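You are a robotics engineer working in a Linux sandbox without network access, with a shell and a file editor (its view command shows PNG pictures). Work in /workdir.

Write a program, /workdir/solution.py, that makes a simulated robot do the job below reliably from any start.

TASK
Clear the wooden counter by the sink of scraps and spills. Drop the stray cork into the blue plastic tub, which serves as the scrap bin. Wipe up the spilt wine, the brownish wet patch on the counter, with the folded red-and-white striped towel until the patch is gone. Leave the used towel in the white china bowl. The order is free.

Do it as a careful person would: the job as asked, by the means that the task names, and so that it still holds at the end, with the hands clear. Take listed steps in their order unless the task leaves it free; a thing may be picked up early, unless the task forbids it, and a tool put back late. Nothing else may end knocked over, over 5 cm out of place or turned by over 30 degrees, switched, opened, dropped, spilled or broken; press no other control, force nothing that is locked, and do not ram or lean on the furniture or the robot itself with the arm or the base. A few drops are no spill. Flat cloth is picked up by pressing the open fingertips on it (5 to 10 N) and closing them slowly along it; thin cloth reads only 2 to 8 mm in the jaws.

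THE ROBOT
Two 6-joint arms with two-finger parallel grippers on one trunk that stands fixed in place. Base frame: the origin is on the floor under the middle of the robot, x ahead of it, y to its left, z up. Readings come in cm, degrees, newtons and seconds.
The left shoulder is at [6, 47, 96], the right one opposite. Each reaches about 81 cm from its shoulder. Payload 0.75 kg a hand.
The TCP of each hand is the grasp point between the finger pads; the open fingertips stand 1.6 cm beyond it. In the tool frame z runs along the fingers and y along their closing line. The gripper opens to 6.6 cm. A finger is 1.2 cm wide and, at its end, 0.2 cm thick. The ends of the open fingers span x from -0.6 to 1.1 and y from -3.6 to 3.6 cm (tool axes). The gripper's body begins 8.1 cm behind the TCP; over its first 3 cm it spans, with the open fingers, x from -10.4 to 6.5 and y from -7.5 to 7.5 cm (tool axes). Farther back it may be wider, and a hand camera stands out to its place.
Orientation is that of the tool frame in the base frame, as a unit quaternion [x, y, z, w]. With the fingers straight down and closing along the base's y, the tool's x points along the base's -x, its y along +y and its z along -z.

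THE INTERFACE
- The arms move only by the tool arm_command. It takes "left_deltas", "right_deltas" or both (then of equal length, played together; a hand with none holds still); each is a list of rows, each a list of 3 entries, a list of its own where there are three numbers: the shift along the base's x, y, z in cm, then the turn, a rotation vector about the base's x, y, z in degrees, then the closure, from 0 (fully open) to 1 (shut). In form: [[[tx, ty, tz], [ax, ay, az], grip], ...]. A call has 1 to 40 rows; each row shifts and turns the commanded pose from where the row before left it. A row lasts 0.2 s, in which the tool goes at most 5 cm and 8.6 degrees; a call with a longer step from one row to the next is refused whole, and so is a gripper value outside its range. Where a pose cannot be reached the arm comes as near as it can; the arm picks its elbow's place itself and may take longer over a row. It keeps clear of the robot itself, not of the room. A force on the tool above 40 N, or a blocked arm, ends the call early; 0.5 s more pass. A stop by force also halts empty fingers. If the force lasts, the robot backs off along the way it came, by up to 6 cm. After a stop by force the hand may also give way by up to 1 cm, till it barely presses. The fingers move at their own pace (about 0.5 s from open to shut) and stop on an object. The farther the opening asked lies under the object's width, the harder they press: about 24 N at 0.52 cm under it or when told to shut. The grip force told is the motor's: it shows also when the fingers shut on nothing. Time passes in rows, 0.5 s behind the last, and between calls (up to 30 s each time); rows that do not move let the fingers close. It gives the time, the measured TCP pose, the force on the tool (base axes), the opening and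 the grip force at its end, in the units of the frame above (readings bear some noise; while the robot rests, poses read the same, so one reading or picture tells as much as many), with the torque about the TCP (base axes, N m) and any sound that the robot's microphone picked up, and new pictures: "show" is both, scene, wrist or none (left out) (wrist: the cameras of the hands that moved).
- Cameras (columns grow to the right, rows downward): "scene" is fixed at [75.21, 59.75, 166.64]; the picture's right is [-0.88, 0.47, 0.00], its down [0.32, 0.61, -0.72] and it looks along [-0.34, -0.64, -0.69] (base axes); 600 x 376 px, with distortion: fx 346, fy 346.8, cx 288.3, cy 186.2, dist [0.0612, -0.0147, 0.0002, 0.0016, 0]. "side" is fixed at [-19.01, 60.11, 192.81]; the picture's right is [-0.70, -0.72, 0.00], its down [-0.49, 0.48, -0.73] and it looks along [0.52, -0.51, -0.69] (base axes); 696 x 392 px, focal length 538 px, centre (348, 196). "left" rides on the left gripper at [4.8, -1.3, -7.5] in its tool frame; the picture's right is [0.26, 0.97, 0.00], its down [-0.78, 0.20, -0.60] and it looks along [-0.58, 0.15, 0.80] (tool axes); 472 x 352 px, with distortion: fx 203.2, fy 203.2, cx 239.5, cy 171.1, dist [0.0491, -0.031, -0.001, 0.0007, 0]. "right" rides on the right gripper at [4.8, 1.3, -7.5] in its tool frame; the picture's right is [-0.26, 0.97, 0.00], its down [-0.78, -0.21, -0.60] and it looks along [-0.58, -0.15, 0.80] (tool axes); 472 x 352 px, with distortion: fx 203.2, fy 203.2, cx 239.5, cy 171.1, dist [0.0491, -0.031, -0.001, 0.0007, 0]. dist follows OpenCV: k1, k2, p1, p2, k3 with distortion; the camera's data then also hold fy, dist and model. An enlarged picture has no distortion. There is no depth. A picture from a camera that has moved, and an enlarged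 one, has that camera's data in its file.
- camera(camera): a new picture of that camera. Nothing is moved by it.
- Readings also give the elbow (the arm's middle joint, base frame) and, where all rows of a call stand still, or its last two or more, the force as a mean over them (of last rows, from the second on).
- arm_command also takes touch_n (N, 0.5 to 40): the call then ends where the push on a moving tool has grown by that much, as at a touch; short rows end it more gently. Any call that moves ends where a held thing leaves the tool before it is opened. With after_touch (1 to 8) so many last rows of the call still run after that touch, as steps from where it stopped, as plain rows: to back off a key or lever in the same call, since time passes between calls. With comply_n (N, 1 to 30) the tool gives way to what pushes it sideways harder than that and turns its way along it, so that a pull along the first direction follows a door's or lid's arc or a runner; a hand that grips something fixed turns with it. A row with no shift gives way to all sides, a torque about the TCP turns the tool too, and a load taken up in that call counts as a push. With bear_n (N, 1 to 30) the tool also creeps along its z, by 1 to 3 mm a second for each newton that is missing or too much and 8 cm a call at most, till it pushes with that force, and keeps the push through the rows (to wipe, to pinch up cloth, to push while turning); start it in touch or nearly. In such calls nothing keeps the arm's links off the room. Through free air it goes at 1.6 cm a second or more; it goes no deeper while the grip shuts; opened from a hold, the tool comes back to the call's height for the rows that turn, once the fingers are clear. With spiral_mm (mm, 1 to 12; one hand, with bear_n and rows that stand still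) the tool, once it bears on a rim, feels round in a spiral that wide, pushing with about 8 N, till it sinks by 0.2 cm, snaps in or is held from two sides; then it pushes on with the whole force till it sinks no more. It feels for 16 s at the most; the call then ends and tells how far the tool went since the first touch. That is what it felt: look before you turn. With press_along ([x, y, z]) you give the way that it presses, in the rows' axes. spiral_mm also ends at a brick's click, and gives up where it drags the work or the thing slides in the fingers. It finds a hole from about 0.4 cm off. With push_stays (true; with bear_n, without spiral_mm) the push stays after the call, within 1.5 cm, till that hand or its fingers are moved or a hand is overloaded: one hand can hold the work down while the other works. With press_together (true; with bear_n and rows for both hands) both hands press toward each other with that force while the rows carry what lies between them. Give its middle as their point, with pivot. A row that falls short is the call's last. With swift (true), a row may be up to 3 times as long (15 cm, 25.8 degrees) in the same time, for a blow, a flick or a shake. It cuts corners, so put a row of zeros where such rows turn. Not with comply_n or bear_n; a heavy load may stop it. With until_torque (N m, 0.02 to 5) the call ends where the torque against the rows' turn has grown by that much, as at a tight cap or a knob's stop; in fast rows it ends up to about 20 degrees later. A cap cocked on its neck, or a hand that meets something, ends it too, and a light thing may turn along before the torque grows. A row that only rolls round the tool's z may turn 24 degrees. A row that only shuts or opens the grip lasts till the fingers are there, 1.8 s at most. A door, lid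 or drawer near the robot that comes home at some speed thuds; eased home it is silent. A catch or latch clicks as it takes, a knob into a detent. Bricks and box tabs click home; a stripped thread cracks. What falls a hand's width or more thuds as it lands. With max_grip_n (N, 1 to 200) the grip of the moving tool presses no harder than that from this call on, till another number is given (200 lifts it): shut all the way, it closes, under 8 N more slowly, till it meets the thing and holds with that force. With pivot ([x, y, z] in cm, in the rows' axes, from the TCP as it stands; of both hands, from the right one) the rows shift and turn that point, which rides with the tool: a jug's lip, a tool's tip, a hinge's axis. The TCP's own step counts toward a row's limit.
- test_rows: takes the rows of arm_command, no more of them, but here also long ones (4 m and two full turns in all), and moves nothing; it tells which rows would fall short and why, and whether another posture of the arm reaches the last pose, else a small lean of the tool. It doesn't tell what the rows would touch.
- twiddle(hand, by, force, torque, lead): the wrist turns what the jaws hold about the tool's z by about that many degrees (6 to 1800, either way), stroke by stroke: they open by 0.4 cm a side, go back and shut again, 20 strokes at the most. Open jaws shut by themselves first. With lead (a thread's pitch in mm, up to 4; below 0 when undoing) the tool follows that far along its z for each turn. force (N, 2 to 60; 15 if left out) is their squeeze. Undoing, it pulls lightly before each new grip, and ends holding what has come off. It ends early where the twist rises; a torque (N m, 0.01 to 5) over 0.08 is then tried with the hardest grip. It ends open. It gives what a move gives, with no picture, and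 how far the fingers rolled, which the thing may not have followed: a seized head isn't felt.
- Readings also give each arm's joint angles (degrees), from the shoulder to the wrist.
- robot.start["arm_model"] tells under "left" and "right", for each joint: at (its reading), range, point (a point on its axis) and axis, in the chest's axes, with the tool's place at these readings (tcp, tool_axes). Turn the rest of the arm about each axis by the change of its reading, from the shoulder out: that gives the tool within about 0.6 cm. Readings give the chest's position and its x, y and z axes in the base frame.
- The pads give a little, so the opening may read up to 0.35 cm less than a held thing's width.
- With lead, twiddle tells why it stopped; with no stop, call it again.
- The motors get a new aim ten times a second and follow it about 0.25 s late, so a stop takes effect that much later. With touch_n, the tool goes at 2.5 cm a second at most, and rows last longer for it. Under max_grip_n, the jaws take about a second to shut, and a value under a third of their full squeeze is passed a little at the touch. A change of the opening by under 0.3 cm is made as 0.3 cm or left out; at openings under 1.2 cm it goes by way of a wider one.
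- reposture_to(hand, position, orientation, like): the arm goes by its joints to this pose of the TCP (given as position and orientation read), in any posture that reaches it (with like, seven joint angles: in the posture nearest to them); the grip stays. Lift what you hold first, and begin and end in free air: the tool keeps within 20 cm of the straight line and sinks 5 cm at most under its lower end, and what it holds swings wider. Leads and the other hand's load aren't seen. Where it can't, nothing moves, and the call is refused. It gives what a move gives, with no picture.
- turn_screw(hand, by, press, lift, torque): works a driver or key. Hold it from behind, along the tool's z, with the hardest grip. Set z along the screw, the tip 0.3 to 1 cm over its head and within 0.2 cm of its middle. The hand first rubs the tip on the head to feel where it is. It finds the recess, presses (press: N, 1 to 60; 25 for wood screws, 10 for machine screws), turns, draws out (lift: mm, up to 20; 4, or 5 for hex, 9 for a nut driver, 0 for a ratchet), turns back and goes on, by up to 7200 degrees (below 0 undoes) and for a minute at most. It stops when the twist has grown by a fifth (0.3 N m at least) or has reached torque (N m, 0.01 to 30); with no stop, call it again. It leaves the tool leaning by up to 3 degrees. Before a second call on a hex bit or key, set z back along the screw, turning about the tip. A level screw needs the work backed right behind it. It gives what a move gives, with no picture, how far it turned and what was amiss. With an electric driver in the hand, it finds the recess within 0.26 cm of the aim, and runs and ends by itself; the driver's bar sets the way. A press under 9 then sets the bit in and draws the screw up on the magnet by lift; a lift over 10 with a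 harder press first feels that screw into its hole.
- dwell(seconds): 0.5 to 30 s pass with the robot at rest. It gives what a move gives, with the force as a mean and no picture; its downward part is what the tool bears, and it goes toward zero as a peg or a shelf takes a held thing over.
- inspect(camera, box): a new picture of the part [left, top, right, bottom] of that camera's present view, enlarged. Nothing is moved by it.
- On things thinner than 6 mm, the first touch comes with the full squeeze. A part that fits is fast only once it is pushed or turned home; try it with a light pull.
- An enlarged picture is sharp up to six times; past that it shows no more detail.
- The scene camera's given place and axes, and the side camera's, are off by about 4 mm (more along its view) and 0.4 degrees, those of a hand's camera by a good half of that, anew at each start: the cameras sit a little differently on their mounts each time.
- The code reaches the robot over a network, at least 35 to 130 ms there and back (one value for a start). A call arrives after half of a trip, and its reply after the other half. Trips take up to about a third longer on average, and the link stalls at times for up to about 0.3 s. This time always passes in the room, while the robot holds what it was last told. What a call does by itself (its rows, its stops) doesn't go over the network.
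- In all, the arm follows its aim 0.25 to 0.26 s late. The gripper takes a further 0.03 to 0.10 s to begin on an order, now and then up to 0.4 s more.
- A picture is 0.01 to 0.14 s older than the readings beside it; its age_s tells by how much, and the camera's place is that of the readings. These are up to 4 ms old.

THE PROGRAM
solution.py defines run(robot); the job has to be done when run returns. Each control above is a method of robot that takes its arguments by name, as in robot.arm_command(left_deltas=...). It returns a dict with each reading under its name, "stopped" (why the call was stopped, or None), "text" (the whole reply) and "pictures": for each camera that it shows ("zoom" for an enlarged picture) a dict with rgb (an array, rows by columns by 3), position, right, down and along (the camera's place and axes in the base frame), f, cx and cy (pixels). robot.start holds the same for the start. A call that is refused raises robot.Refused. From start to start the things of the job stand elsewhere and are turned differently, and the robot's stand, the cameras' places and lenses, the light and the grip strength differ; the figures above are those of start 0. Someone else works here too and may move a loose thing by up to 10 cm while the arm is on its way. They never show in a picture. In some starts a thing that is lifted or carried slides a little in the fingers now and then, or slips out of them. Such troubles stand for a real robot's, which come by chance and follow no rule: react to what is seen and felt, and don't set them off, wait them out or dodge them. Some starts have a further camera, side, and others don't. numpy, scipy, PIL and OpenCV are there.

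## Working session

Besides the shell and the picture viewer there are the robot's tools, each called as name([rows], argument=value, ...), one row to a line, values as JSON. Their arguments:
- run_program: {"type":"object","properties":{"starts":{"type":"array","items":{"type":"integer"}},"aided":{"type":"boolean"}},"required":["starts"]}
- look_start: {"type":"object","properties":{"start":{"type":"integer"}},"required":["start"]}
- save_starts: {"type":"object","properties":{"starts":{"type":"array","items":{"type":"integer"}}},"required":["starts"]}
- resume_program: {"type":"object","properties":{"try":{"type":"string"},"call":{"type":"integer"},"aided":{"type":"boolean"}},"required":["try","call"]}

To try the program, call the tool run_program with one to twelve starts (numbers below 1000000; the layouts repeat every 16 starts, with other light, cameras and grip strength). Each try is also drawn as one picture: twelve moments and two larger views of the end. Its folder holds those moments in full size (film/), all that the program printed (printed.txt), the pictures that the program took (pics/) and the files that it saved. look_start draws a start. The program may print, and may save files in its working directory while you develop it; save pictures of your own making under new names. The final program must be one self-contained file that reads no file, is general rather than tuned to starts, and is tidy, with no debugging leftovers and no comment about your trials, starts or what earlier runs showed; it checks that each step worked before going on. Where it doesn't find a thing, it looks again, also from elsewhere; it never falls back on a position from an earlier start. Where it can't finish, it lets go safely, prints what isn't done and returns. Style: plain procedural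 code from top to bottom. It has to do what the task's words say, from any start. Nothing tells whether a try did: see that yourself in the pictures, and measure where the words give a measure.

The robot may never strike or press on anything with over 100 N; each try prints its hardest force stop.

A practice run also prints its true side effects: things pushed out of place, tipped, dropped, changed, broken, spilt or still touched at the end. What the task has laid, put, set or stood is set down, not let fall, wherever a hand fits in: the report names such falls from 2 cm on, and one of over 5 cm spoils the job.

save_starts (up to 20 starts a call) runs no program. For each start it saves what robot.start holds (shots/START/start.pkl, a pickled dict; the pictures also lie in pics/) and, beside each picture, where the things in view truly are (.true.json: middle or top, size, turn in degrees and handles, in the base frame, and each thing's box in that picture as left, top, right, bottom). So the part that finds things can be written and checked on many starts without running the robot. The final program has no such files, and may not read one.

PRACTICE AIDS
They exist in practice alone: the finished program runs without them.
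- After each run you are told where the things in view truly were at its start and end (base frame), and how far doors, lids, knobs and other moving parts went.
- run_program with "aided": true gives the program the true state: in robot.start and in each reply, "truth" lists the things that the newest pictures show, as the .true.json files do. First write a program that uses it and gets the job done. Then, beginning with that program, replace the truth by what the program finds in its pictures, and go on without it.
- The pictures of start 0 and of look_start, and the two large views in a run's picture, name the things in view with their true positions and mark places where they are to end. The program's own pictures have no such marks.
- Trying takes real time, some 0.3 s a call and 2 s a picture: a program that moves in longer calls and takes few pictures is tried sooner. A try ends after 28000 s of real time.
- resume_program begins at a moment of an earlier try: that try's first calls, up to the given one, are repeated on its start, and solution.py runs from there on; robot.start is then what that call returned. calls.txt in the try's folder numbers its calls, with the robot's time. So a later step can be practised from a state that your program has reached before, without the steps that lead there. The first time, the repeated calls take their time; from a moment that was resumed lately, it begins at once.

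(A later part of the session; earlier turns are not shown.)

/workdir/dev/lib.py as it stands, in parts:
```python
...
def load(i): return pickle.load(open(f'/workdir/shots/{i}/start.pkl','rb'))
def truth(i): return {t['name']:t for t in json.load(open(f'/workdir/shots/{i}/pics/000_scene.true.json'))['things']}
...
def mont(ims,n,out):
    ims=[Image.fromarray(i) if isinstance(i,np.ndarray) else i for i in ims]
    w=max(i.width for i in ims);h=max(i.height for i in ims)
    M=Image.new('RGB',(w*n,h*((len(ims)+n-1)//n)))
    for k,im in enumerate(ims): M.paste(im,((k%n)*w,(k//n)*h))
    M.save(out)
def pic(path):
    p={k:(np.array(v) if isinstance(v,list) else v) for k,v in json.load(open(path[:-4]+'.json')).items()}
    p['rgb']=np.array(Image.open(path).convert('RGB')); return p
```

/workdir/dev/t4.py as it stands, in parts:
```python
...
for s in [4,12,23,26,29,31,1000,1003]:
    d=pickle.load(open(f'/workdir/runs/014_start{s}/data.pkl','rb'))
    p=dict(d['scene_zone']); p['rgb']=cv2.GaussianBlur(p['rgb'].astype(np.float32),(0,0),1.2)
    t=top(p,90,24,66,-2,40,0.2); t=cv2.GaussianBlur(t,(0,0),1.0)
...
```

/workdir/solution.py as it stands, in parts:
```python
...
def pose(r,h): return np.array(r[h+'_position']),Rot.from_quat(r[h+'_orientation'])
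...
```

View /workdir/dev/m1.png

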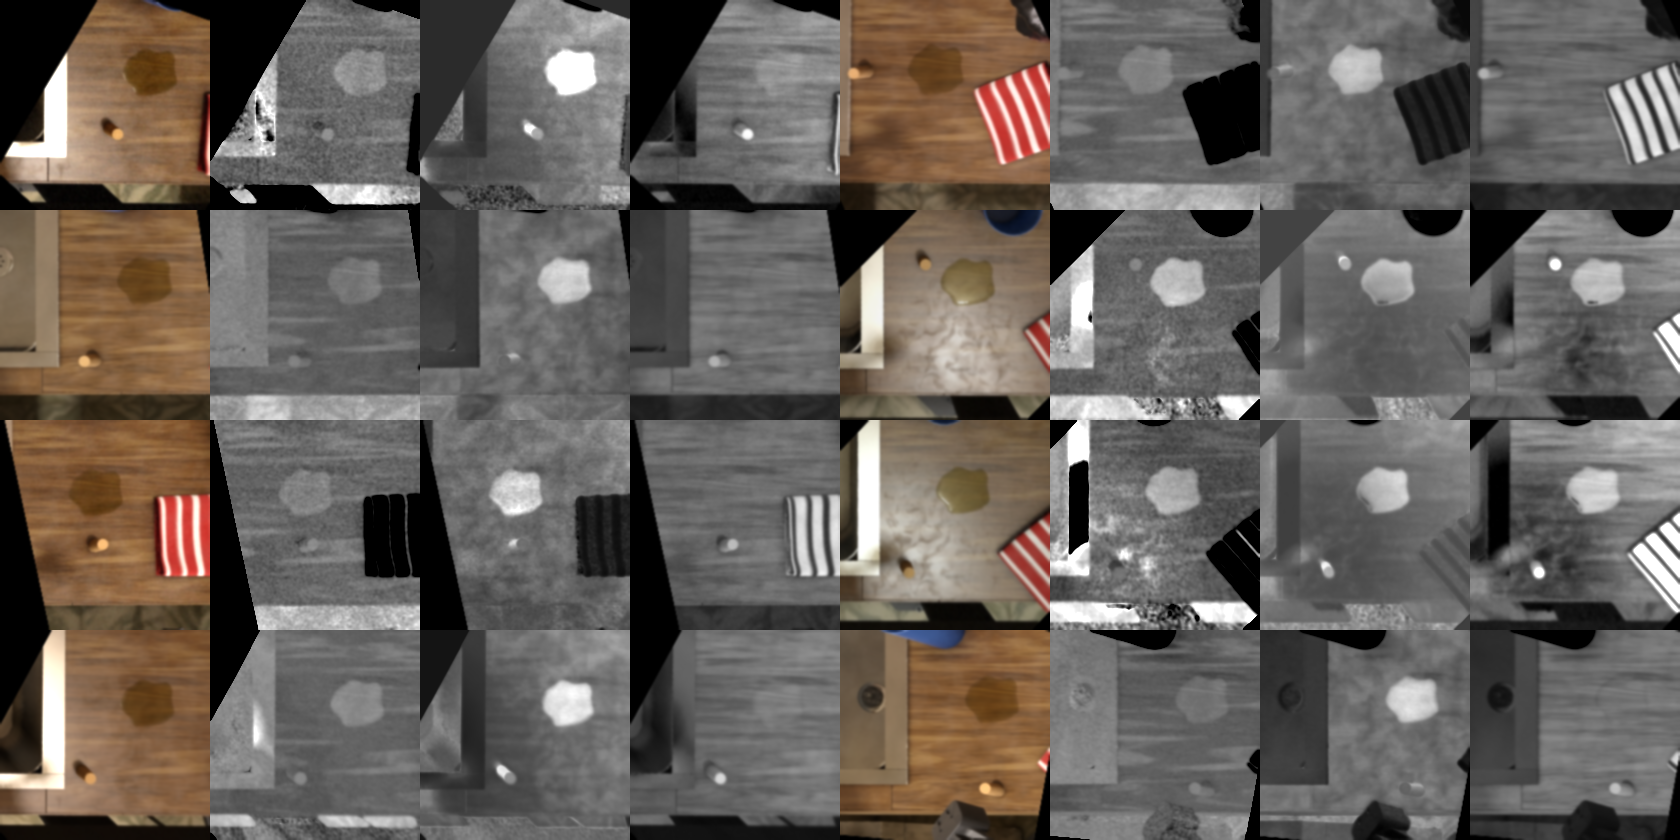

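```bash
cd /workdir; cat > dev/see.py <<'E'
import cv2
import numpy as np
from scipy import ndimage
from scipy.spatial.transform import Rotation

# Lengths are in cm, angles in degrees, places in the base frame. An area is (x0, x1, y0, y1).
TOP = 90.0
FRONT = 30.0
COUNTER = (26.0, 82.0, -54.0, 44.0)
CORK = ((0.0, 1.3), (2.6, 1.3))
TUB = ((0.0, 4.3), (8.0, 5.4))
BOWL_RADIUS, BOWL_HEIGHT = 9.4, 8.5
TOWEL_SIDE, TOWEL_THICK = 16.1, 1.7


# ---------------------------------------------------------------- pictures

def project(pic, points):
    """Pixel coordinates of points in the base frame."""
    d = np.asarray(points, float) - pic["position"]
    depth = np.maximum(d @ pic["along"], 1e-3)
    x = np.clip(d @ pic["right"] / depth, -1.8, 1.8)
    y = np.clip(d @ pic["down"] / depth, -1.4, 1.4)
    if pic.get("dist") is not None:
        k1, k2, p1, p2, k3 = pic["dist"]
        r2 = np.minimum(x * x + y * y, 2.5)
        gain = 1 + k1 * r2 + k2 * r2 ** 2 + k3 * r2 ** 3
        x, y = (x * gain + 2 * p1 * x * y + p2 * (r2 + 2 * x * x),
                y * gain + p1 * (r2 + 2 * y * y) + 2 * p2 * x * y)
    return np.stack([pic["cx"] + pic["f"] * x - 0.5, pic["cy"] + pic.get("fy", pic["f"]) * y - 0.5], -1)


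def top_view(pic, z, area, cell):
    """The picture laid onto the level plane z: its red, green and blue, and each cell's (x, y). Unseen cells are 0."""
    xy = np.stack(np.meshgrid(np.arange(area[0], area[1], cell), np.arange(area[2], area[3], cell), indexing="ij"), -1)
    uv = project(pic, np.dstack([xy, np.full(xy.shape[:2], z)])).astype(np.float32)
    smooth = cv2.GaussianBlur(pic["rgb"].astype(np.float32), (0, 0), 0.8) + 1
    view = cv2.remap(smooth, uv[..., 0], uv[..., 1], cv2.INTER_LINEAR)
    height, width = smooth.shape[:2]
    view[(uv[..., 0] < 0) | (uv[..., 1] < 0) | (uv[..., 0] > width - 1) | (uv[..., 1] > height - 1)] = 0
    return view[..., 0], view[..., 1], view[..., 2], xy


def around(place, reach):
    return place[0] - reach, place[0] + reach, place[1] - reach, place[1] + reach


def disc(radius):
    n = int(np.ceil(radius))
    return (np.hypot(*np.mgrid[-n:n + 1, -n:n + 1]) <= radius).astype(np.uint8)


def disc_mean(image, radius):
    kernel = disc(radius).astype(np.float32)
    return cv2.filter2D(image.astype(np.float32), -1, kernel / kernel.sum(), borderType=cv2.BORDER_REPLICATE)


def ring(image, radius, count):
    """The image's values at count points on a circle round every cell."""
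    return np.stack([ndimage.shift(image, (radius * np.cos(a), radius * np.sin(a)), order=0, mode="nearest")
                     for a in np.linspace(0, 2 * np.pi, count, endpoint=False)])


def largest(mask):
    labels, count = ndimage.label(mask)
    return labels == 1 + np.argmax(np.bincount(labels.ravel())[1:]) if count else labels > 0


def is_red(r, g, b):
    return (r - g > 0.45 * r + 4) & (g - b < 0.2 * (r - b))


def is_blue(r, g, b):
    return b - r > 0.17 * (b + r) + 3


def fit_outline(pic, score, shape, place, free_height=False):
    """Shift an upright round thing until its outline gathers the most score; gives the middle of its foot."""
    turn = np.linspace(0, 2 * np.pi, 28, endpoint=False)
    model = np.concatenate([np.c_[r * np.cos(turn), r * np.sin(turn), np.full(len(turn), z)] for z, r in shape])
    score = score.astype(np.float32)

    def gathered(p):
        hull = cv2.convexHull(np.round(project(pic, model + p) * 16).astype(np.int32))
        mask = cv2.fillConvexPoly(np.zeros(score.shape, np.uint8), hull, 255, cv2.LINE_AA, 4)
        return float(np.vdot(score, mask.astype(np.float32)))

    place = np.array(place, float)
    sight = place - pic["position"]
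    ways = [np.array([1.0, 0, 0]), np.array([0, 1.0, 0])] + ([sight / np.linalg.norm(sight)] if free_height else [])
    best = gathered(place)
    for step in (0.8, 0.4, 0.2, 0.1):
        for _ in range(8):
            value, trial = max(((gathered(p), p) for p in (place + s * step * w for w in ways for s in (1, -1))),
                               key=lambda pair: pair[0])
            if value <= best:
                break
            best, place = value, trial
    return place


# ---------------------------------------------------------------- finding things

def find_towel(pic, area=COUNTER, z=TOP + TOWEL_THICK / 2):
    """The striped towel: its middle, the turn of its sides (-45 to 45), its two lengths and its outline."""
    cell = 0.2
    r, g, b, xy = top_view(pic, z, area, cell)
    red = cv2.morphologyEx(is_red(r, g, b).astype(np.uint8), cv2.MORPH_OPEN, disc(1))
    cloth = largest(cv2.dilate(red, disc(1.5 / cell))) & (red > 0)
    if cloth.sum() * cell ** 2 < 15:
        return None
    outline = cv2.convexHull(xy[cloth].astype(np.float32))[:, 0]
    middle, size, turn = cv2.minAreaRect(outline)
    return {"middle": np.array(middle), "turn": (turn + 45) % 90 - 45, "size": np.sort(size), "outline": outline,
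            "cloth": xy[cloth]}


def find_tub(pic, area=COUNTER, free_height=False):
    """The middle of the blue tub's foot."""
    cell = 0.3
    r, g, b, xy = top_view(pic, TOP + 4.5, area, cell)
    blue = largest(cv2.morphologyEx(is_blue(r, g, b).astype(np.uint8), cv2.MORPH_OPEN, disc(0.6 / cell)))
    if blue.sum() * cell ** 2 < 40:
        return None
    r, g, b = cv2.split(cv2.GaussianBlur(pic["rgb"].astype(np.float32), (0, 0), 1.0))
    wood_or_steel = r - b > 0.12 * (r + b) + 3
    score = np.where(is_blue(r, g, b), 1.0, np.where(wood_or_steel, -1.0, -0.1))
    return fit_outline(pic, score, TUB, [*xy[blue].mean(0), TOP], free_height)


def find_bowl(pic, area=COUNTER):
    """The middle (x, y) of the white bowl's rim: a circle that is paler inside than outside nearly all round."""
    cell = 0.25
    r, g, b, xy = top_view(pic, TOP + BOWL_HEIGHT, area, cell)
    pale = cv2.GaussianBlur(np.log(np.minimum(np.minimum(r, g), b) + 8), (0, 0), 1)
    step = ring(pale, (BOWL_RADIUS - 0.7) / cell, 36) - ring(pale, (BOWL_RADIUS + 0.9) / cell, 36)
    step[ring(r, (BOWL_RADIUS + 1.3) / cell, 36) == 0] = 0
    score = cv2.GaussianBlur(np.clip(step, -0.2, 0.6).mean(0), (0, 0), 1.5)
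    best = np.unravel_index(np.argmax(score), score.shape)
    return (xy[best],score[best])


def find_corks(pic, area=COUNTER, z=TOP + 2.4):
    """Places (x, y) where a cork-sized spot is more tan than all round it, with their contrast, the best first."""
    cell = 0.2
    r, g, b, xy = top_view(pic, z, area, cell)
    hue = (g - b) / np.maximum(r - b, 1)
    tan = np.where((hue > 0.25) & (hue < 0.85), np.log(np.maximum(r - b, 0) + 10), np.log(10))
    inner = disc_mean(tan, 0.9 / cell)
    outer = np.sort(ring(disc_mean(tan, 0.6 / cell), 2.7 / cell, 12), axis=0)
    score = inner - outer[-4:-1].mean(0)
    score[(xy[..., 0] < FRONT - 1) | (cv2.erode(r, disc(1.5 / cell)) == 0)] = 0
    peaks = np.argwhere((score == ndimage.maximum_filter(score, int(4 / cell))) & (score > 0.02))
    return sorted(((score[tuple(p)], xy[tuple(p)]) for p in peaks), key=lambda pair: -pair[0])[:4]


def find_wet(pic, area=COUNTER):
    """The cells (x, y) of the counter that are more olive than the wood round them."""
    cell = 0.2
    r, g, b, xy = top_view(pic, TOP, area, cell)
    olive = cv2.GaussianBlur(np.log((g + 3) / (b + 3)), (0, 0), 1.3)
    return olive


def find_front(pic, y):
    """The x at which the wood ends towards the robot, near y."""
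    cell = 0.1
    r, g, b, xy = top_view(pic, TOP, (FRONT - 4, FRONT + 4, y - 24, y + 24), cell)
    wood = np.where(is_red(r, g, b) | (r == 0), np.nan, np.clip((r - g) / (r + g + 10), 0, 0.2))
    wood = wood[:, np.isfinite(wood).all(0)]
    if wood.shape[1] * cell < 5:
        return None
    rise = ndimage.gaussian_filter1d(wood.mean(1), 0.3 / cell, order=1)
    return xy[np.argmax(rise), 0, 0]
E
cat > dev/t5.py <<'E'
import sys,time; sys.path.insert(0,'/workdir/dev')
from lib import load,truth
from see import *
np.set_printoptions(precision=1,suppress=True,linewidth=200)
for s in list(range(32))+[1000,1001,1002,1003]:
    st=load(s); T=truth(s); p=st['pictures']['scene']
    o=f'{s:4d} '
    def C(n): return np.array(T[n]['centre'][:2]) if n in T else np.array([np.nan]*2)
    t=find_towel(p); 
    o+= f"towel {t['middle']-C('folded tea towel')} {(t['turn']-T['folded tea towel']['yaw']+45)%90-45:.0f} {t['size']}" if t and 'folded tea towel' in T else 'towel -'
    u=find_tub(p); o+=f" tub {u[:2]-C('food tub')}" if u is not None else ' tub -'
    b,sc=find_bowl(p); o+=f" bowl {b-C('china bowl')} {sc:.2f}"
    c=find_corks(p); o+=' cork '+' '.join(f"{a:.2f}{'*' if np.linalg.norm(q-C('cork'))<2.5 else ''}" for a,q in c[:3])
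    f=find_front(p,-4); o+=f' front {f:.1f}' if f else ''
    print(o)
E
time python dev/t5.py
```

```text
   0 towel [ 0.8 -0.4] 2 [12.2 16.9] tub [ 0.5 -0.8] bowl [ 0.  -0.8] 0.52 cork 0.68* 0.50 0.46 front 29.1
   1 towel [1. 0.] 1 [14.2 16.2] tub [0.3 0.7] bowl [0.  0.4] 0.46 cork 0.64 0.55 0.39* front 28.9
   2 towel [-0.1 -1.8] 0 [14.2 16. ] tub [ 0.1 -0.9] bowl [-0.5 -0.8] 0.51 cork 0.39 0.39* 0.39 front 28.7
   3 towel [-0.2  0.5] 2 [14.3 15.8] tub [-0.6 -0.4] bowl [-0.5 -0.2] 0.54 cork 0.58 0.56 0.51* front 28.4
   4 towel [-0.1  1. ] -0 [14.7 16.4] tub [-0.3 -0.3] bowl [-1.   0.2] 0.54 cork 0.74 0.64 0.64 front 28.5
   5 towel [ 0.2 -1.4] 1 [14.2 16.2] tub [-0.1 -1.1] bowl [-0.2  0. ] 0.55 cork 0.62 0.53 0.52 front 28.9
   6 towel [-0.4 -0.8] 0 [14.4 16.3] tub [-1.  -0.1] bowl [-1.  0.] 0.41 cork 0.50 0.41* 0.31 front 27.6
   7 towel [0.6 0.7] 1 [14.3 16.5] tub [ 0.2 -0.1] bowl [0. 0.] 0.44 cork 0.63* 0.57 0.51 front 28.9
   8 towel [0.6 1.8] 1 [14.3 16.1] tub [0.1 0.8] bowl [0.1 1.2] 0.58 cork 0.83 0.77 0.48* front 29.2
   9 towel [0.3 1.5] 2 [14.7 16.2] tub [-0.1  0.6] bowl [0.  0.5] 0.54 cork 0.75 0.75 0.55 front 28.9
  10 towel [-1.5  1.2] -0 [14.4 16.4] tub [-1. -0.] bowl [-1.8  0.1] 0.55 cork 0.52* 0.50 0.49 front 28.1
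  11 towel [-0.3  0.1] 1 [14.3 16.3] tub [ 0.1 -0.5] bowl [ 0.2 -0.6] 0.54 cork 0.69 0.66 0.63 front 29.0
  12 towel [ 0.4 -0.1] -0 [14.6 16.5] tub [0.2 0.8] bowl [-0.4  0.8] 0.45 cork 0.53* 0.52 0.41 front 28.8
  13 towel [0.6 0.8] 1 [14.6 16.3] tub [ 0.2 -0.4] bowl [ 0.2 -0.1] 0.52 cork 0.77 0.68 0.50 front 29.1
  14 towel [-0.1  1.1] 1 [14.  15.8] tub [-0.2 -0.1] bowl [-0.5  0.6] 0.57 cork 0.63 0.61 0.60 front 28.4
  15 towel [-0.9  1.2] 0 [13.9 16.6] tub [-0.3  0. ] bowl [-0.9  0.8] 0.56 cork 0.71* 0.66 0.62 front 28.5
  16 towel [0.3 0.2] 2 [14.  16.2] tub [-0.5  1. ] bowl [-0.5  1. ] 0.55 cork 0.45 0.42 0.41 front 28.6
  17 towel [-1.2  1.5] 1 [14.4 17. ] tub [-0.4  0.3] bowl [-1.   0.9] 0.52 cork 0.55 0.48 0.41* front 28.1
  18 towel [0.4 0.1] 1 [14.6 16.4] tub [0.4 1.4] bowl [0. 1.] 0.47 cork 0.55 0.53 0.35 front 29.3
  19 towel [0.6 1.2] 0 [14.7 15.9] tub [ 0.1 -0.1] bowl [0.2 0.3] 0.45 cork 0.58 0.57 0.56 front 29.1
  20 towel [-1.3  1.1] 1 [14.3 16.2] tub [-1.4 -0. ] bowl [-2.   0.2] 0.56 cork 0.68* 0.58 0.53 front 27.2
  21 towel [-0.5 -1.5] 1 [14.4 16. ] tub [-0.8 -0.1] bowl [-0.5 -0.8] 0.55 cork 0.71 0.65 0.57 front 28.1
  22 towel [-0.1  0.9] 1 [14.3 16.1] tub [0.1 0.1] bowl [0.  0.5] 0.57 cork 0.78 0.58 0.48* front 30.1
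  23 towel [-0.2 -0. ] -0 [14.4 16.6] tub [0.4 1.4] bowl [0.  0.5] 0.52 cork 0.66 0.33 0.28 front 28.4
  24 towel [0.3 1.5] 1 [14.7 16.3] tub [0.2 0.5] bowl [-0.4  0.5] 0.54 cork 0.63 0.56 0.51 front 28.6
  25 towel [-0.9  0.9] 1 [14.9 16.2] tub [-0.8 -0.1] bowl [-1.8 -0.5] 0.42 cork 0.85 0.68 0.62 front 27.5
  26 towel [-0.1 -0.8] 2 [12.3 16.5] tub [-0.1 -0.7] bowl [-0.5 -1.1] 0.54 cork 0.70* 0.56 0.50 front 28.0
  27 towel [-0.5  0.2] 1 [14.2 16.1] tub [-0.  -0.6] bowl [-0.2 -0.6] 0.55 cork 0.68 0.64 0.61* front 28.9
  28 towel [0.4 0.9] 1 [14.2 16.3] tub [0.5 0. ] bowl [0.4 0.2] 0.56 cork 0.66 0.62 0.61 front 29.5
  29 towel [-0.3  1.8] 1 [14.7 16.2] tub [-0.5  0.8] bowl [-0.2  0.9] 0.45 cork 0.50 0.41* 0.36 front 29.0
  30 towel [-0.6  1. ] 0 [15.2 16.3] tub [-0.4 -0.2] bowl [-1.  -0.4] 0.50 cork 0.64 0.64 0.49 front 28.4
  31 towel [0.5 0.7] 1 [12.  15.8] tub [-0.1  0. ] bowl [-0.1  0.8] 0.55 cork 0.80* 0.68 0.60 front 28.7
1000 towel [-0.1  1.6] 1 [14.8 15.8] tub [-0.6 -0. ] bowl [-1.1  1. ] 0.47 cork 0.53 0.53 0.44 front 28.2
1001 towel [-0.2  1.2] 1 [14.7 16. ] tub [-0.5 -0. ] bowl [-0.8  0.2] 0.53 cork 0.52 0.52 0.52 front 28.7
1002 towel [-0.3  0.7] 1 [13.9 16.4] tub [-0.4 -0.3] bowl [-0.2  0.4] 0.56 cork 0.66* 0.53 0.53 front 28.5
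1003 towel [ 0.8 -1.1] 1 [14.2 16.7] tub [0.4 0.2] bowl [ 0.  -0.4] 0.58 cork 0.72 0.65 0.64 front 29.7
real	0m5.029s
user	0m4.731s
sys	0m0.433s
```

```bash
cd /workdir; cat > dev/t6.py <<'E'
import sys,time; sys.path.insert(0,'/workdir/dev')
from lib import load,truth,mont,Image,ImageDraw,pickle
from see import *
ims=[]
for s in [1,2,4,5,8,9,11,13,14,16,18,19,21,23,24,25]:
    st=load(s); T=truth(s); p=st['pictures']['scene']
    r,g,b,xy=top_view(p,92.4,COUNTER,0.2)
    v=np.dstack([r,g,b]); v=np.clip(v*110/np.median(r[r>0]),0,255).astype(np.uint8).copy()
    for a,q in find_corks(p)[:4]: cv2.circle(v,(int((q[1]-COUNTER[2])/0.2),int((q[0]-COUNTER[0])/0.2)),12,(0,255,0),1)
    if 'cork' in T: q=T['cork']['centre']; cv2.circle(v,(int((q[1]-COUNTER[2])/0.2),int((q[0]-COUNTER[0])/0.2)),16,(255,255,255),1)
    cv2.putText(v,str(s),(5,20),0,0.6,(255,255,0))
    ims.append(v)
mont(ims,4,'/workdir/dev/m1.png')
E
python dev/t6.py
```

```text
(no output)
```

View /workdir/dev/m1.png

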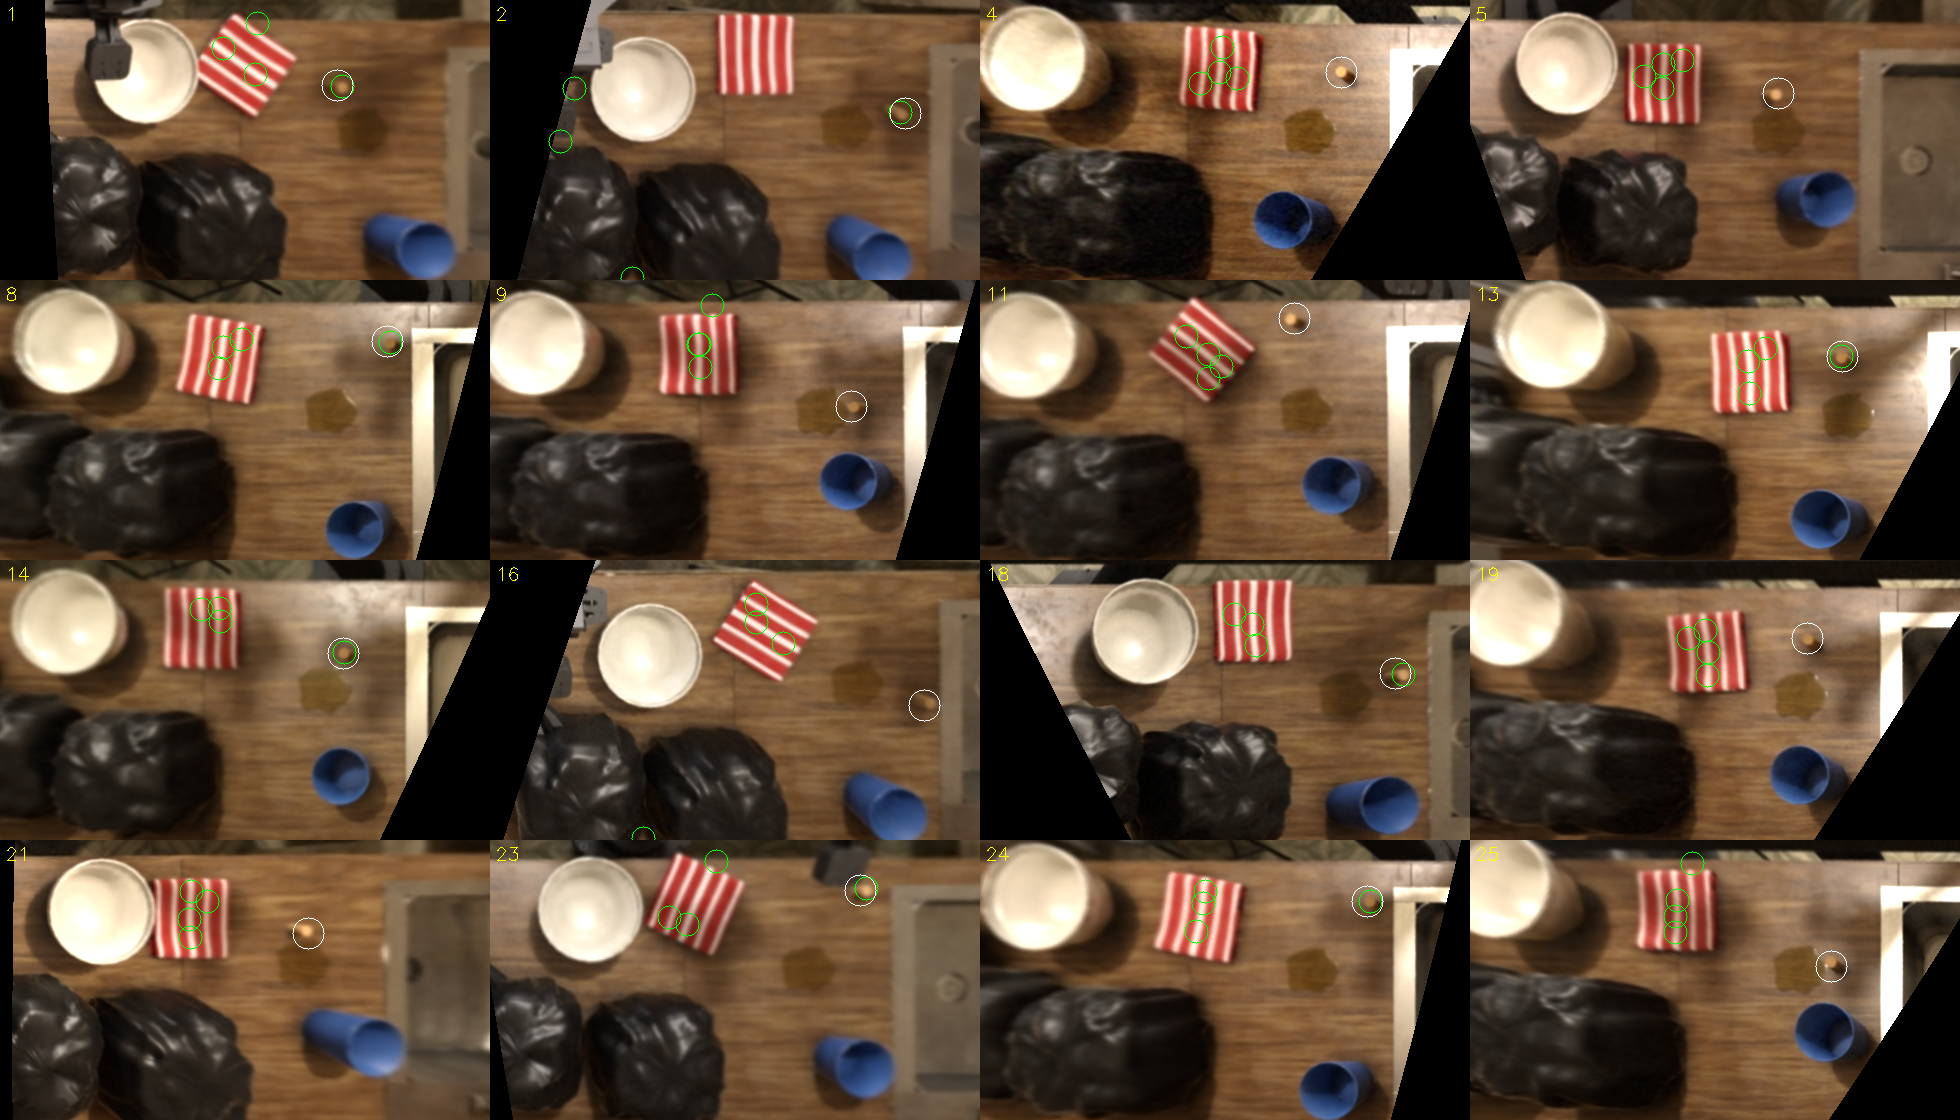

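```bash
cd /workdir; python - <<'E'
import re
s=open('dev/see.py').read()
a=s.index('def find_corks'); 
s=s[:a]+'''def find_cork(pic, area=COUNTER):
    """The middle (x, y) of the cork's top: the cork-sized spot that is most strongly more tan than the wood round it."""
    cell = 0.15
    r, g, b, xy = top_view(pic, TOP + CORK_HEIGHT - 0.2, area, cell)
    wood = is_wood(r, g, b)
    if wood.sum() * cell ** 2 < 20:
        return None
    tan = np.log(np.maximum(r - b, 0) + 10)
    usual = np.median(tan[wood])
    spot = disc_mean(np.where(wood & (r - b > 0.3 * r), tan, usual - 0.3), 1.15 / cell)
    ground = np.sort(ring(disc_mean(np.where(wood, tan, usual), 0.6 / cell), 2.7 / cell, 12), axis=0)[-5:-1].mean(0)
    score = spot - np.maximum(ground, usual - 0.1)
    score[(xy[..., 0] < FRONT - 1) | (disc_mean(is_red(r, g, b), 1.8 / cell) > 0.1)] = 0
    peaks = np.argwhere((score == ndimage.maximum_filter(score, int(4 / cell))) & (score > 0.02))
    return sorted(((score[tuple(p)], xy[tuple(p)]) for p in peaks), key=lambda pair: -pair[0])[:4]


def wetness(pic, area):
    """How much more olive than the wood round it each cell of the counter is, and each cell's (x, y)."""
    cell = 0.2
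    r, g, b, xy = top_view(pic, TOP, area, cell)
    r, g, b = (cv2.GaussianBlur(c, (0, 0), 1.3) for c in (r, g, b))
    wood = cv2.erode((is_wood(r, g, b) & (xy[..., 0] > FRONT)).astype(np.uint8), disc(2)) > 0
    if not wood.any():
        return np.zeros(wood.shape), xy
    olive = np.log((g + 3) / (b + 3))
    coarse = np.where(wood, olive, np.median(olive[wood]))[::5, ::5]
    ground = cv2.resize(ndimage.median_filter(coarse, 21, mode="reflect"), olive.shape[::-1])
    return np.where(wood, olive - ground, 0), xy


def find_patch(pic, area=COUNTER):
    """The wet patch: its cells (x, y) and how strongly it stands out."""
    wet, xy = wetness(pic, area)
    level = disc_mean(np.minimum(wet, 0.5), 15)
    best = np.unravel_index(np.argmax(level), level.shape)
    labels = ndimage.label(cv2.morphologyEx((wet > level[best] / 2).astype(np.uint8), cv2.MORPH_OPEN, disc(3)))[0]
    if level[best] < 0.12 or not labels[best]:
        return None
    return {"cells": xy[labels == labels[best]], "level": level[best]}


'''+s[s.index('def find_front'):]
s=s.replace('''def is_blue(''','''def is_wood(r, g, b):
    return (g - b > 0.25 * (r - b)) & (g - b < 0.88 * (r - b)) & (r - b > 0.1 * r + 4)


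def is_blue(''').replace('CORK = ((0.0, 1.3), (2.6, 1.3))','CORK_HEIGHT = 2.6')
open('dev/see.py','w').write(s)
E
cat > dev/t5.py <<'E'
import sys,time; sys.path.insert(0,'/workdir/dev')
from lib import load,truth,pickle
from see import *
np.set_printoptions(precision=1,suppress=True,linewidth=200)
def rep(p,T,area=COUNTER):
    def C(n): return np.array(T[n]['centre'][:2]) if n in T else np.array([np.nan]*2)
    c=find_cork(p,area); o=' cork '+' '.join(f"{a:.2f}{'*' if np.linalg.norm(q-C('cork'))<2.8 else ' '}" for a,q in c[:3])
    w=find_patch(p,area); o+=f" patch {w['cells'].mean(0)} {len(w['cells'])*.04:.0f} {w['level']:.2f}" if w else ' patch -'
    return o
for s in list(range(32))+[1000,1001,1002,1003]:
    st=load(s); T=truth(s)
    print(f'{s:4d}',rep(st['pictures']['scene'],T),'|',rep(st['pictures']['side'],T) if 'side' in st['pictures'] else '')
for s in [4,12,23,26,29,31,1000,1003]:
    d=pickle.load(open(f'/workdir/runs/014_start{s}/data.pkl','rb'))
    print(s,*[rep(d[k],d['truth'])+' |' for k in ('scene_zone','survey')],rep(d['hover'],d['truth'],around(d['hover_r'],12))[:24])
E
time python dev/t5.py
```

```text
   0  cork 0.61* 0.15  0.14  patch [52.4 18.9] 61 0.37 |  cork 0.38* 0.19  0.19  patch [52. 20.] 64 0.25
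   1  cork 0.35* 0.17  0.16  patch [52.4 20.7] 66 0.33 |  cork 0.53* 0.22  0.19  patch [ 79.8 -40. ] 83 0.28
   2  cork 0.36* 0.23  0.17  patch [52.  19.1] 66 0.36 |  cork 0.35* 0.24  0.15  patch [53.  21.9] 38 0.24
   3  cork 0.45* 0.16  0.15  patch [51.6  9.3] 63 0.41 |  cork 0.31* 0.26  0.18  patch [52.2 10.1] 70 0.37
   4  cork 0.48* 0.18  0.13  patch [51.6  9.9] 67 0.50 |  cork 0.33* 0.10  0.10  patch [51.8 10.1] 70 0.35
   5  cork 0.33* 0.19  0.13  patch [52.   9.2] 70 0.35 |  cork 0.35* 0.28  0.17  patch [52.3 10.8] 75 0.30
   6  cork 0.37* 0.11  0.11  patch [50.9 14.9] 67 0.31 |  cork 0.49* 0.21  0.16  patch [51.8 14.6] 63 0.34
   7  cork 0.56* 0.14  0.13  patch [52.1  9.9] 63 0.39 |  cork 0.26* 0.16  0.15  patch [51.8  9.5] 69 0.33
   8  cork 0.42* 0.19  0.18  patch [52.1 10.6] 62 0.43 |  cork 0.22  0.19* 0.19  patch [51.6  9.5] 69 0.36
   9  cork 0.31* 0.21  0.19  patch [51.9 10.5] 67 0.41 |  cork 0.34* 0.23  0.20  patch [51.4 10.2] 66 0.39
  10  cork 0.48* 0.21  0.17  patch [50.7 14.9] 59 0.40 |  cork 0.36* 0.15  0.15  patch [52.1 14.7] 70 0.33
  11  cork 0.45* 0.19  0.15  patch [52.   9.5] 63 0.47 |  cork 0.38* 0.11  0.10  patch [52.7  9.9] 71 0.35
  12  cork 0.48* 0.15  0.14  patch [52.2 20.7] 72 0.32 |  cork 0.56* 0.31  0.26  patch [51.4 19.9] 67 0.42
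  13  cork 0.41* 0.14  0.13  patch [52.2 19.6] 65 0.40 |  cork 0.31* 0.27  0.25  patch [51.2 20.2] 64 0.42
  14  cork 0.46* 0.18  0.15  patch [ 80.3 -39.1] 94 0.35 |  cork 0.36* 0.25  0.23  patch [52.3 10.1] 66 0.37
  15  cork 0.64* 0.19  0.15  patch [51.6 15.1] 62 0.42 |  cork 0.23* 0.23  0.20  patch [52.  14.5] 65 0.41
  16  cork 0.29* 0.19  0.17  patch [51.3 21. ] 67 0.36 |  cork 0.48* 0.20  0.19  patch [52. 20.] 63 0.40
  17  cork 0.36* 0.26  0.21  patch [51.6 20.4] 62 0.41 |  cork 0.36* 0.18  0.16  patch [52.1 19.7] 65 0.31
  18  cork 0.30* 0.16  0.15  patch [52.2 21.2] 74 0.26 |  cork 0.59* 0.17  0.16  patch [52.6 19.7] 59 0.27
  19  cork 0.41* 0.11  0.11  patch [52.2  9.9] 67 0.42 |  cork 0.32* 0.22  0.16  patch [52.1  9.2] 69 0.29
  20  cork 0.60* 0.22  0.19  patch [50.6  9.9] 63 0.38 |  cork 0.32* 0.13  0.12  patch [51.7  9.4] 70 0.33
  21  cork 0.30* 0.26  0.17  patch [ 80.7 -32.6] 13 0.39 |  cork 0.32* 0.20  0.19  patch [52. 10.] 70 0.47
  22  cork 0.43* 0.29  0.19  patch [51.9 14.9] 68 0.27 |  cork 0.31* 0.21  0.20  patch [52.2 14.8] 67 0.37
  23  cork 0.26* 0.17  0.11  patch [52. 11.] 68 0.37 |  cork 0.56* 0.21  0.19  patch [51.9 10.3] 65 0.37
  24  cork 0.41* 0.19  0.17  patch [51.9 10.5] 64 0.47 |  cork 0.33* 0.20  0.18  patch [51.4 10.1] 67 0.43
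  25  cork 0.39* 0.22  0.17  patch [50.9  9.8] 68 0.41 |  cork 0.42* 0.16  0.14  patch [51.2 10. ] 69 0.34
  26  cork 0.63* 0.23  0.18  patch [ 79.9 -38.5] 126 0.23 |  cork 0.37* 0.12  0.11  patch [51.9 14.8] 70 0.31
  27  cork 0.55* 0.20  0.20  patch [51.9  9.2] 62 0.39 |  cork 0.33* 0.19  0.17  patch [51.   8.7] 63 0.36
  28  cork 0.51* 0.18  0.13  patch [52.7 19.6] 62 0.33 |  cork 0.41* 0.31  0.23  patch [51.7 19.8] 69 0.33
  29  cork 0.36* 0.19  0.18  patch [51.5 20.7] 70 0.26 |  cork 0.37* 0.14  0.13  patch [52.  20.7] 69 0.25
  30  cork 0.37* 0.18  0.14  patch [51.4 10. ] 69 0.48 |  cork 0.39* 0.20  0.16  patch [52.1  9.5] 72 0.32
  31  cork 0.53* 0.21  0.19  patch [52.2 14.9] 61 0.32 |  cork 0.21  0.20* 0.18  patch [52.  14.9] 68 0.34
1000  cork 0.36* 0.13  0.11  patch [51.4 10.4] 65 0.44 |  cork 0.34* 0.21  0.14  patch [51.5  9.6] 65 0.30
1001  cork 0.30* 0.21  0.16  patch [51.5 10. ] 65 0.44 |  cork 0.36* 0.30  0.17  patch [ 79.8 -34.9] 19 0.35
1002  cork 0.59* 0.23  0.20  patch [52.  14.1] 59 0.28 |  cork 0.45* 0.18  0.17  patch [52.  14.5] 63 0.44
1003  cork 0.30* 0.23  0.15  patch [52.1  9.5] 63 0.37 |  cork 0.41* 0.19  0.19  patch [51.8  9.2] 70 0.28
4  cork 0.53* 0.11  0.08  patch [51.6  9.8] 70 0.50 |  cork 0.42  0.40  0.31* patch [51.9  8.9] 73 0.29 |  cork 0.25* 0.10  0.09  
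12  cork 0.50* 0.12  0.11  patch [52.1 20.7] 76 0.33 |  cork 0.50* 0.30  0.29  patch [ 58.5 -29.7] 94 0.29 |  cork 0.45* 0.07  0.07  
23  cork 0.33* 0.11  0.09  patch [52. 11.] 72 0.38 |  cork 0.33* 0.32  0.30  patch [51.2  8.1] 72 0.28 |  cork 0.31* 0.18  0.15  
26  cork 0.74* 0.20  0.19  patch [51.9 14.3] 71 0.25 |  cork 0.47  0.43  0.36  patch [53.8 14.4] 77 0.30 |  cork 0.31* 0.14  0.06  
29  cork 0.38* 0.16  0.10  patch [51.4 20.7] 70 0.38 |  cork 0.34* 0.32  0.24  patch [51.5 19.9] 68 0.29 |  cork 0.29* 0.09  0.07  
31  cork 0.59* 0.13  0.13  patch [52.2 14.8] 63 0.32 |  cork 0.33  0.29  0.26* patch [51.1 13.8] 71 0.31 |  cork 0.29* 0.15  0.14  
1000  cork 0.53* 0.11  0.11  patch [51.4 10.4] 68 0.45 |  cork 0.41  0.38  0.36  patch [50.6  8.6] 71 0.29 |  cork 0.20* 0.10  0.07  
1003  cork 0.36* 0.11  0.11  patch [52.1  9.5] 67 0.40 |  cork 0.23  0.16* 0.11  patch [52.7 10.4] 73 0.28 |  cork 0.30* 0.14  0.09  
real	0m9.375s
user	0m8.787s
sys	0m0.850s
```

```bash
cd /workdir; python - <<'E'
s=open('dev/see.py').read()
s=s.replace('''    ground = np.sort(ring(disc_mean(np.where(wood, tan, usual), 0.6 / cell), 2.7 / cell, 12), axis=0)[-5:-1].mean(0)
    score = spot - np.maximum(ground, usual - 0.1)
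    score[(xy[..., 0] < FRONT - 1) | (disc_mean(is_red(r, g, b), 1.8 / cell) > 0.1)] = 0
    peaks = np.argwhere((score == ndimage.maximum_filter(score, int(4 / cell))) & (score > 0.02))
    return sorted(((score[tuple(p)], xy[tuple(p)]) for p in peaks), key=lambda pair: -pair[0])[:4]
''','''    ground = np.sort(ring(disc_mean(np.where(wood, tan, usual), 0.6 / cell), 2.7 / cell, 12), axis=0)[-5:-1].mean(0)
    score = spot - np.maximum(ground, usual - 0.1)
    score[(xy[..., 0] < FRONT - 1) | (disc_mean(is_red(r, g, b), 1.8 / cell) > 0.1)] = 0
    score[ring(disc_mean(wood, 0.6 / cell), 2.7 / cell, 12).mean(0) < 0.35] = 0
    best = np.unravel_index(np.argmax(score), score.shape)
    peaks = np.argwhere((score == ndimage.maximum_filter(score, int(4 / cell))) & (score > 0.02))  #DBG
    find_cork.all = sorted(((score[tuple(p)], xy[tuple(p)]) for p in peaks), key=lambda pair: -pair[0])[:3]  #DBG
    print("   cork", [(round(float(a), 2), q.round(1).tolist()) for a, q in find_cork.all])  #DBG
    return xy[best] if score[best] > least else None
''').replace('def find_cork(pic, area=COUNTER):','def find_cork(pic, area=COUNTER, least=0.2):')
s=s.replace("    return (xy[best],score[best])","    return xy[best] if score[best] > 0.28 else None")
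s=s.replace('FRONT = 30.0','FRONT = 29.5').replace('''CORK_HEIGHT''','''SINK_SIDE = (27.0, 72.0, -16.0, 42.0)
CORK_HEIGHT''',1)
s=s.replace('''TOWEL_SIDE, TOWEL_THICK = 16.1, 1.7
''','''TOWEL_SIDE, TOWEL_THICK = 16.1, 1.7
SHOULDER = {"left": np.array([6.0, 47.0, 96.0]), "right": np.array([6.0, -47.0, 96.0])}
PARK = {"left": np.array([15.0, 27.0, 113.0]), "right": np.array([15.0, -27.0, 113.0])}
DOWN = Rotation.from_quat([0, 1, 0, 0])
UP = np.array([0.0, 0.0, 1.0])
TIP = 1.6
CAMERA_OUT = 165.0

now = {}
closure = {"left": 0.0, "right": 0.0}
''')
open('dev/see.py','w').write(s)
E
cat > dev/act.py <<'E'


# ---------------------------------------------------------------- moving

def place_of(hand):
    return np.array(now[hand + "_position"], float)


def turn_of(hand):
    return Rotation.from_quat(now[hand + "_orientation"])


def outward(hand, place):
    """The level unit vector from the hand's shoulder to a place."""
    way = np.array([place[0], place[1], SHOULDER[hand][2]]) - SHOULDER[hand]
    return way / np.linalg.norm(way)


def reaching(hand, place, least=0.0, roll=0.0):
    """Fingers down, but leaning outward by at least so much, and enough to keep the elbow bent."""
    way = outward(hand, place)
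    for lean in range(int(least), 63):
        fingers = way * np.sin(np.radians(lean)) - UP * np.cos(np.radians(lean))
        if np.linalg.norm(place - 20 * fingers - SHOULDER[hand]) <= 54.5:
            break
    heading = np.degrees(np.arctan2(way[1], way[0]))
    return (Rotation.from_euler("ZY", [heading, -lean], degrees=True) * DOWN
            * Rotation.from_euler("z", roll, degrees=True))


def send(robot, hand, steps, **options):
    """Play (shift, turn) steps with the hand's present closure; False where the robot stopped them."""
    rows = [[[float(v) for v in shift], [float(v) for v in turn], closure[hand]] for shift, turn in steps]
    for first in range(0, len(rows), 40):
        now.update(robot.arm_command(**{hand + "_deltas": rows[first:first + 40]}, **options))
        if now["stopped"]:
            print("   STOP", hand, now["t"], place_of(hand), now["stopped"][:150])  #DBG
            return False
    return True


def rest(count):
    return [(np.zeros(3), np.zeros(3))] * count


def steps_to(hand, place, turn, stride):
    shift = np.asarray(place, float) - place_of(hand)
    spin = (turn * turn_of(hand).inv()).as_rotvec(degrees=True)
    count = int(max(np.linalg.norm(shift) / stride, np.linalg.norm(spin) / 8)) + 1
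    return [(shift / count, spin / count)] * count


def move(robot, hand, place, turn=None, stride=3.0, within=None):
    """Go straight to a pose. The soft joints leave the hand off it, so with `within` the rest is made up as read."""
    turn = turn or turn_of(hand)
    steps = steps_to(hand, place, turn, stride)
    if within is None:
        return send(robot, hand, steps)
    if not send(robot, hand, steps[:max(1, len(steps) * 3 // 4)]):
        return False
    for _ in range(4):
        if np.linalg.norm(place - place_of(hand)) <= within:
            break
        if not send(robot, hand, steps_to(hand, place, turn, min(stride, 1.5))):
            return False
    return True


def rise(robot, hand, z):
    if place_of(hand)[2] < z - 1:
        move(robot, hand, [*place_of(hand)[:2], z], stride=2.0, within=1.5)


def grip(robot, hand, *closures):
    """Go through these closures; gives the opening."""
    rows = [[[0, 0, 0], [0, 0, 0], value] for value in closures]
    closure[hand] = closures[-1]
    now.update(robot.arm_command(**{hand + "_deltas": rows}))
    return now[hand + "_width"]


def touch(robot, hand, way=-UP, force=3, rows=10):
    """Creep along a way until the hand bears on something lightly, and stays there."""
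    for _ in range(4):
        before = place_of(hand)
        if not send(robot, hand, rest(rows), bear_n=force, press_along=[float(v) for v in way]):
            return False
        print("   touch", hand, place_of(hand), now[hand + "_ft_force"])  #DBG
        if (place_of(hand) - before) @ way < 0.15 and np.dot(now[hand + "_ft_force"], way) < 0:
            return True
        rows = 5
    return False


def travel(robot, hand, place, turn, within=None):
    """Move in free air; a long roll of the wrist goes by way of its middle, as the joint cannot turn full circle."""
    rolls = [(reaching(hand, p).inv() * t).as_euler("xyz", degrees=True)[2]
             for p, t in ((place_of(hand), turn_of(hand)), (place, turn))]
    rolls = [roll + 360 if roll < -150 else roll for roll in rolls]
    if abs(rolls[0] - rolls[1]) > 100:
        middle = (place_of(hand) + place) / 2
        middle[2] = max(place_of(hand)[2], place[2])
        move(robot, hand, middle, reaching(hand, middle, 10, np.mean(rolls)), 4.0)
    return move(robot, hand, place, turn, 4.0, within)


def park(robot, hand):
    """Take the hand up and back over the robot's own stand, out of the cameras' way."""
    if np.linalg.norm(place_of(hand) - PARK[hand]) > 5:
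        rise(robot, hand, TOP + 17)
        travel(robot, hand, PARK[hand], reaching(hand, PARK[hand]))


# ---------------------------------------------------------------- looking

def wrist(robot, hand):
    return robot.camera(camera=hand)["pictures"][hand]


def enlarged(robot, camera, area, height=4.0):
    """An enlarged picture of an area of the counter from a fixed camera, or None where it is out of view."""
    pic = robot.start["pictures"][camera]
    corners = project(pic, [[x, y, z] for x in area[:2] for y in area[2:] for z in (TOP, TOP + height)])
    low, high = (np.clip(c, 0, pic["rgb"].shape[1::-1]).astype(int) for c in (corners.min(0), corners.max(0) + 1))
    if (high - low).min() < 20:
        return None
    return robot.inspect(camera=camera, box=[int(v) for v in (*low, *high)])["pictures"]["zoom"]


def fixed_cameras(robot):
    return [name for name in ("scene", "side") if name in robot.start["pictures"]]


def glance(robot, finder, area, height=4.0):
    """What the finder makes of the area in the first fixed camera that shows it."""
    for camera in fixed_cameras(robot):
        pic = enlarged(robot, camera, area, height)
        found = None if pic is None else finder(pic, area)
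        if found is not None:
            return found
    return None


def search(robot, finder, area, height=4.0):
    """Look for a thing with the fixed cameras, in its likely area first; then with each hand from over the counter."""
    for where in (area, COUNTER):
        found = glance(robot, finder, where, height)
        if found is not None:
            return found
    for hand, y in (("left", 28), ("left", 6), ("right", -8), ("right", -30)):
        spot = np.array([40.0, y, TOP + 27])
        travel(robot, hand, spot, reaching(hand, spot))
        found = finder(wrist(robot, hand), area)
        park(robot, hand)
        if found is not None:
            return found
    return None


# ---------------------------------------------------------------- the cork

def pick_cork(robot, cork):
    """Steer the left hand onto the cork by its own camera, and lift it; True where it holds it."""
    hand = "left"
    grip(robot, hand, 0.0)
    turn = reaching(hand, np.array([*cork, TOP + 2.5]), 22, CAMERA_OUT)
    travel(robot, hand, np.array([*cork, TOP + 16]), turn)
    for height, reach in ((11.0, 12.0), (6.5, 5.0), (None, 4.0)):
        seen = find_cork(wrist(robot, hand), around(cork, reach), 0.15)
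        if seen is None:
            return False
        cork = seen
        turn = reaching(hand, np.array([*cork, TOP + 2.5]), 22, CAMERA_OUT)
        print("   aim", cork, place_of(hand))  #DBG
        if height:
            move(robot, hand, np.array([*cork, TOP + height]), turn, 2.0, 0.5)
    if not move(robot, hand, np.array([*cork, TOP + 3.6]), turn, 1.5, 0.4):
        return False
    touch(robot, hand, rows=6)
    wrist(robot, hand)  #DBG
    print("   shut", grip(robot, hand, 0.2, 0.4, 0.55, 0.7, 1.0, 1.0), place_of(hand))  #DBG
    rise(robot, hand, TOP + 8)
    return holds(hand)


def holds(hand):
    return now[hand + "_width"] > 0.6


def over_tub(tub, back, height):
    place = tub - back * outward("left", tub) + (TUB[1][0] + height) * UP
    return place, reaching("left", tub + 10 * UP, 36, CAMERA_OUT)


def cork_in_tub(pic, tub):
    """Whether a tan spot of about a cork's size lies within the blue of the tub."""
    r, g, b = cv2.split(cv2.GaussianBlur(pic["rgb"].astype(np.float32), (0, 0), 1.0))
    blue = is_blue(r, g, b)
    if blue.sum() < 200:
        return False
    inside = cv2.fillConvexPoly(np.zeros(blue.shape, np.uint8), cv2.convexHull(cv2.findNonZero(blue.astype(np.uint8))), 1)
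    tan = largest((cv2.erode(inside, disc(5)) > 0) & is_wood(r, g, b) & (r - b > 0.3 * r + 5))
    scale = pic["f"] / np.linalg.norm(tub + 2 * UP - pic["position"])
    print("   in tub", tan.sum() / scale ** 2)  #DBG
    return tan.sum() / scale ** 2 > 1.5


def drop_cork(robot, tub):
    """Carry the cork to the tub, aim by the hand's camera, let go just over the rim and look in."""
    hand = "left"
    rise(robot, hand, TOP + 12)
    travel(robot, hand, *over_tub(tub, 9, 7), within=1.0)
    seen = find_tub(wrist(robot, hand), around(tub, 18), True)
    print("   tub", tub, seen, place_of(hand), now["left_width"])  #DBG
    if seen is None:
        return False
    tub = seen
    if holds(hand):
        move(robot, hand, *over_tub(tub, 0, 5.5), 2.0, 0.7)
        wrist(robot, hand)  #DBG
        move(robot, hand, *over_tub(tub, 0, 3.0), 1.0, 0.7)
        print("   release", place_of(hand), now["left_width"])  #DBG
    grip(robot, hand, 0.4, 0.2, 0.0, 0.0)
    move(robot, hand, *over_tub(tub, 0, 8), 2.0)
    return cork_in_tub(wrist(robot, hand), tub)
E
cat > dev/r1.py <<'E'


def run(robot):
    np.set_printoptions(precision=1, suppress=True)
    now.update(robot.start)
    park(robot, "left"); park(robot, "right")
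    patch = search(robot, find_patch, SINK_SIDE)
    print("patch", patch["cells"].mean(0), patch["level"])
    cork = search(robot, find_cork, SINK_SIDE)
    tub = search(robot, find_tub, (55, 85, 0, 35), 9)
    enlarged(robot, "scene", (24, 56, -50, 12), 9)
    if pick_cork(robot, cork):
        print("RESULT", drop_cork(robot, tub))
    park(robot, "left")
E
cat dev/see.py dev/act.py dev/r1.py > solution.py; python -c "import solution"
```

```text
(no output)
```

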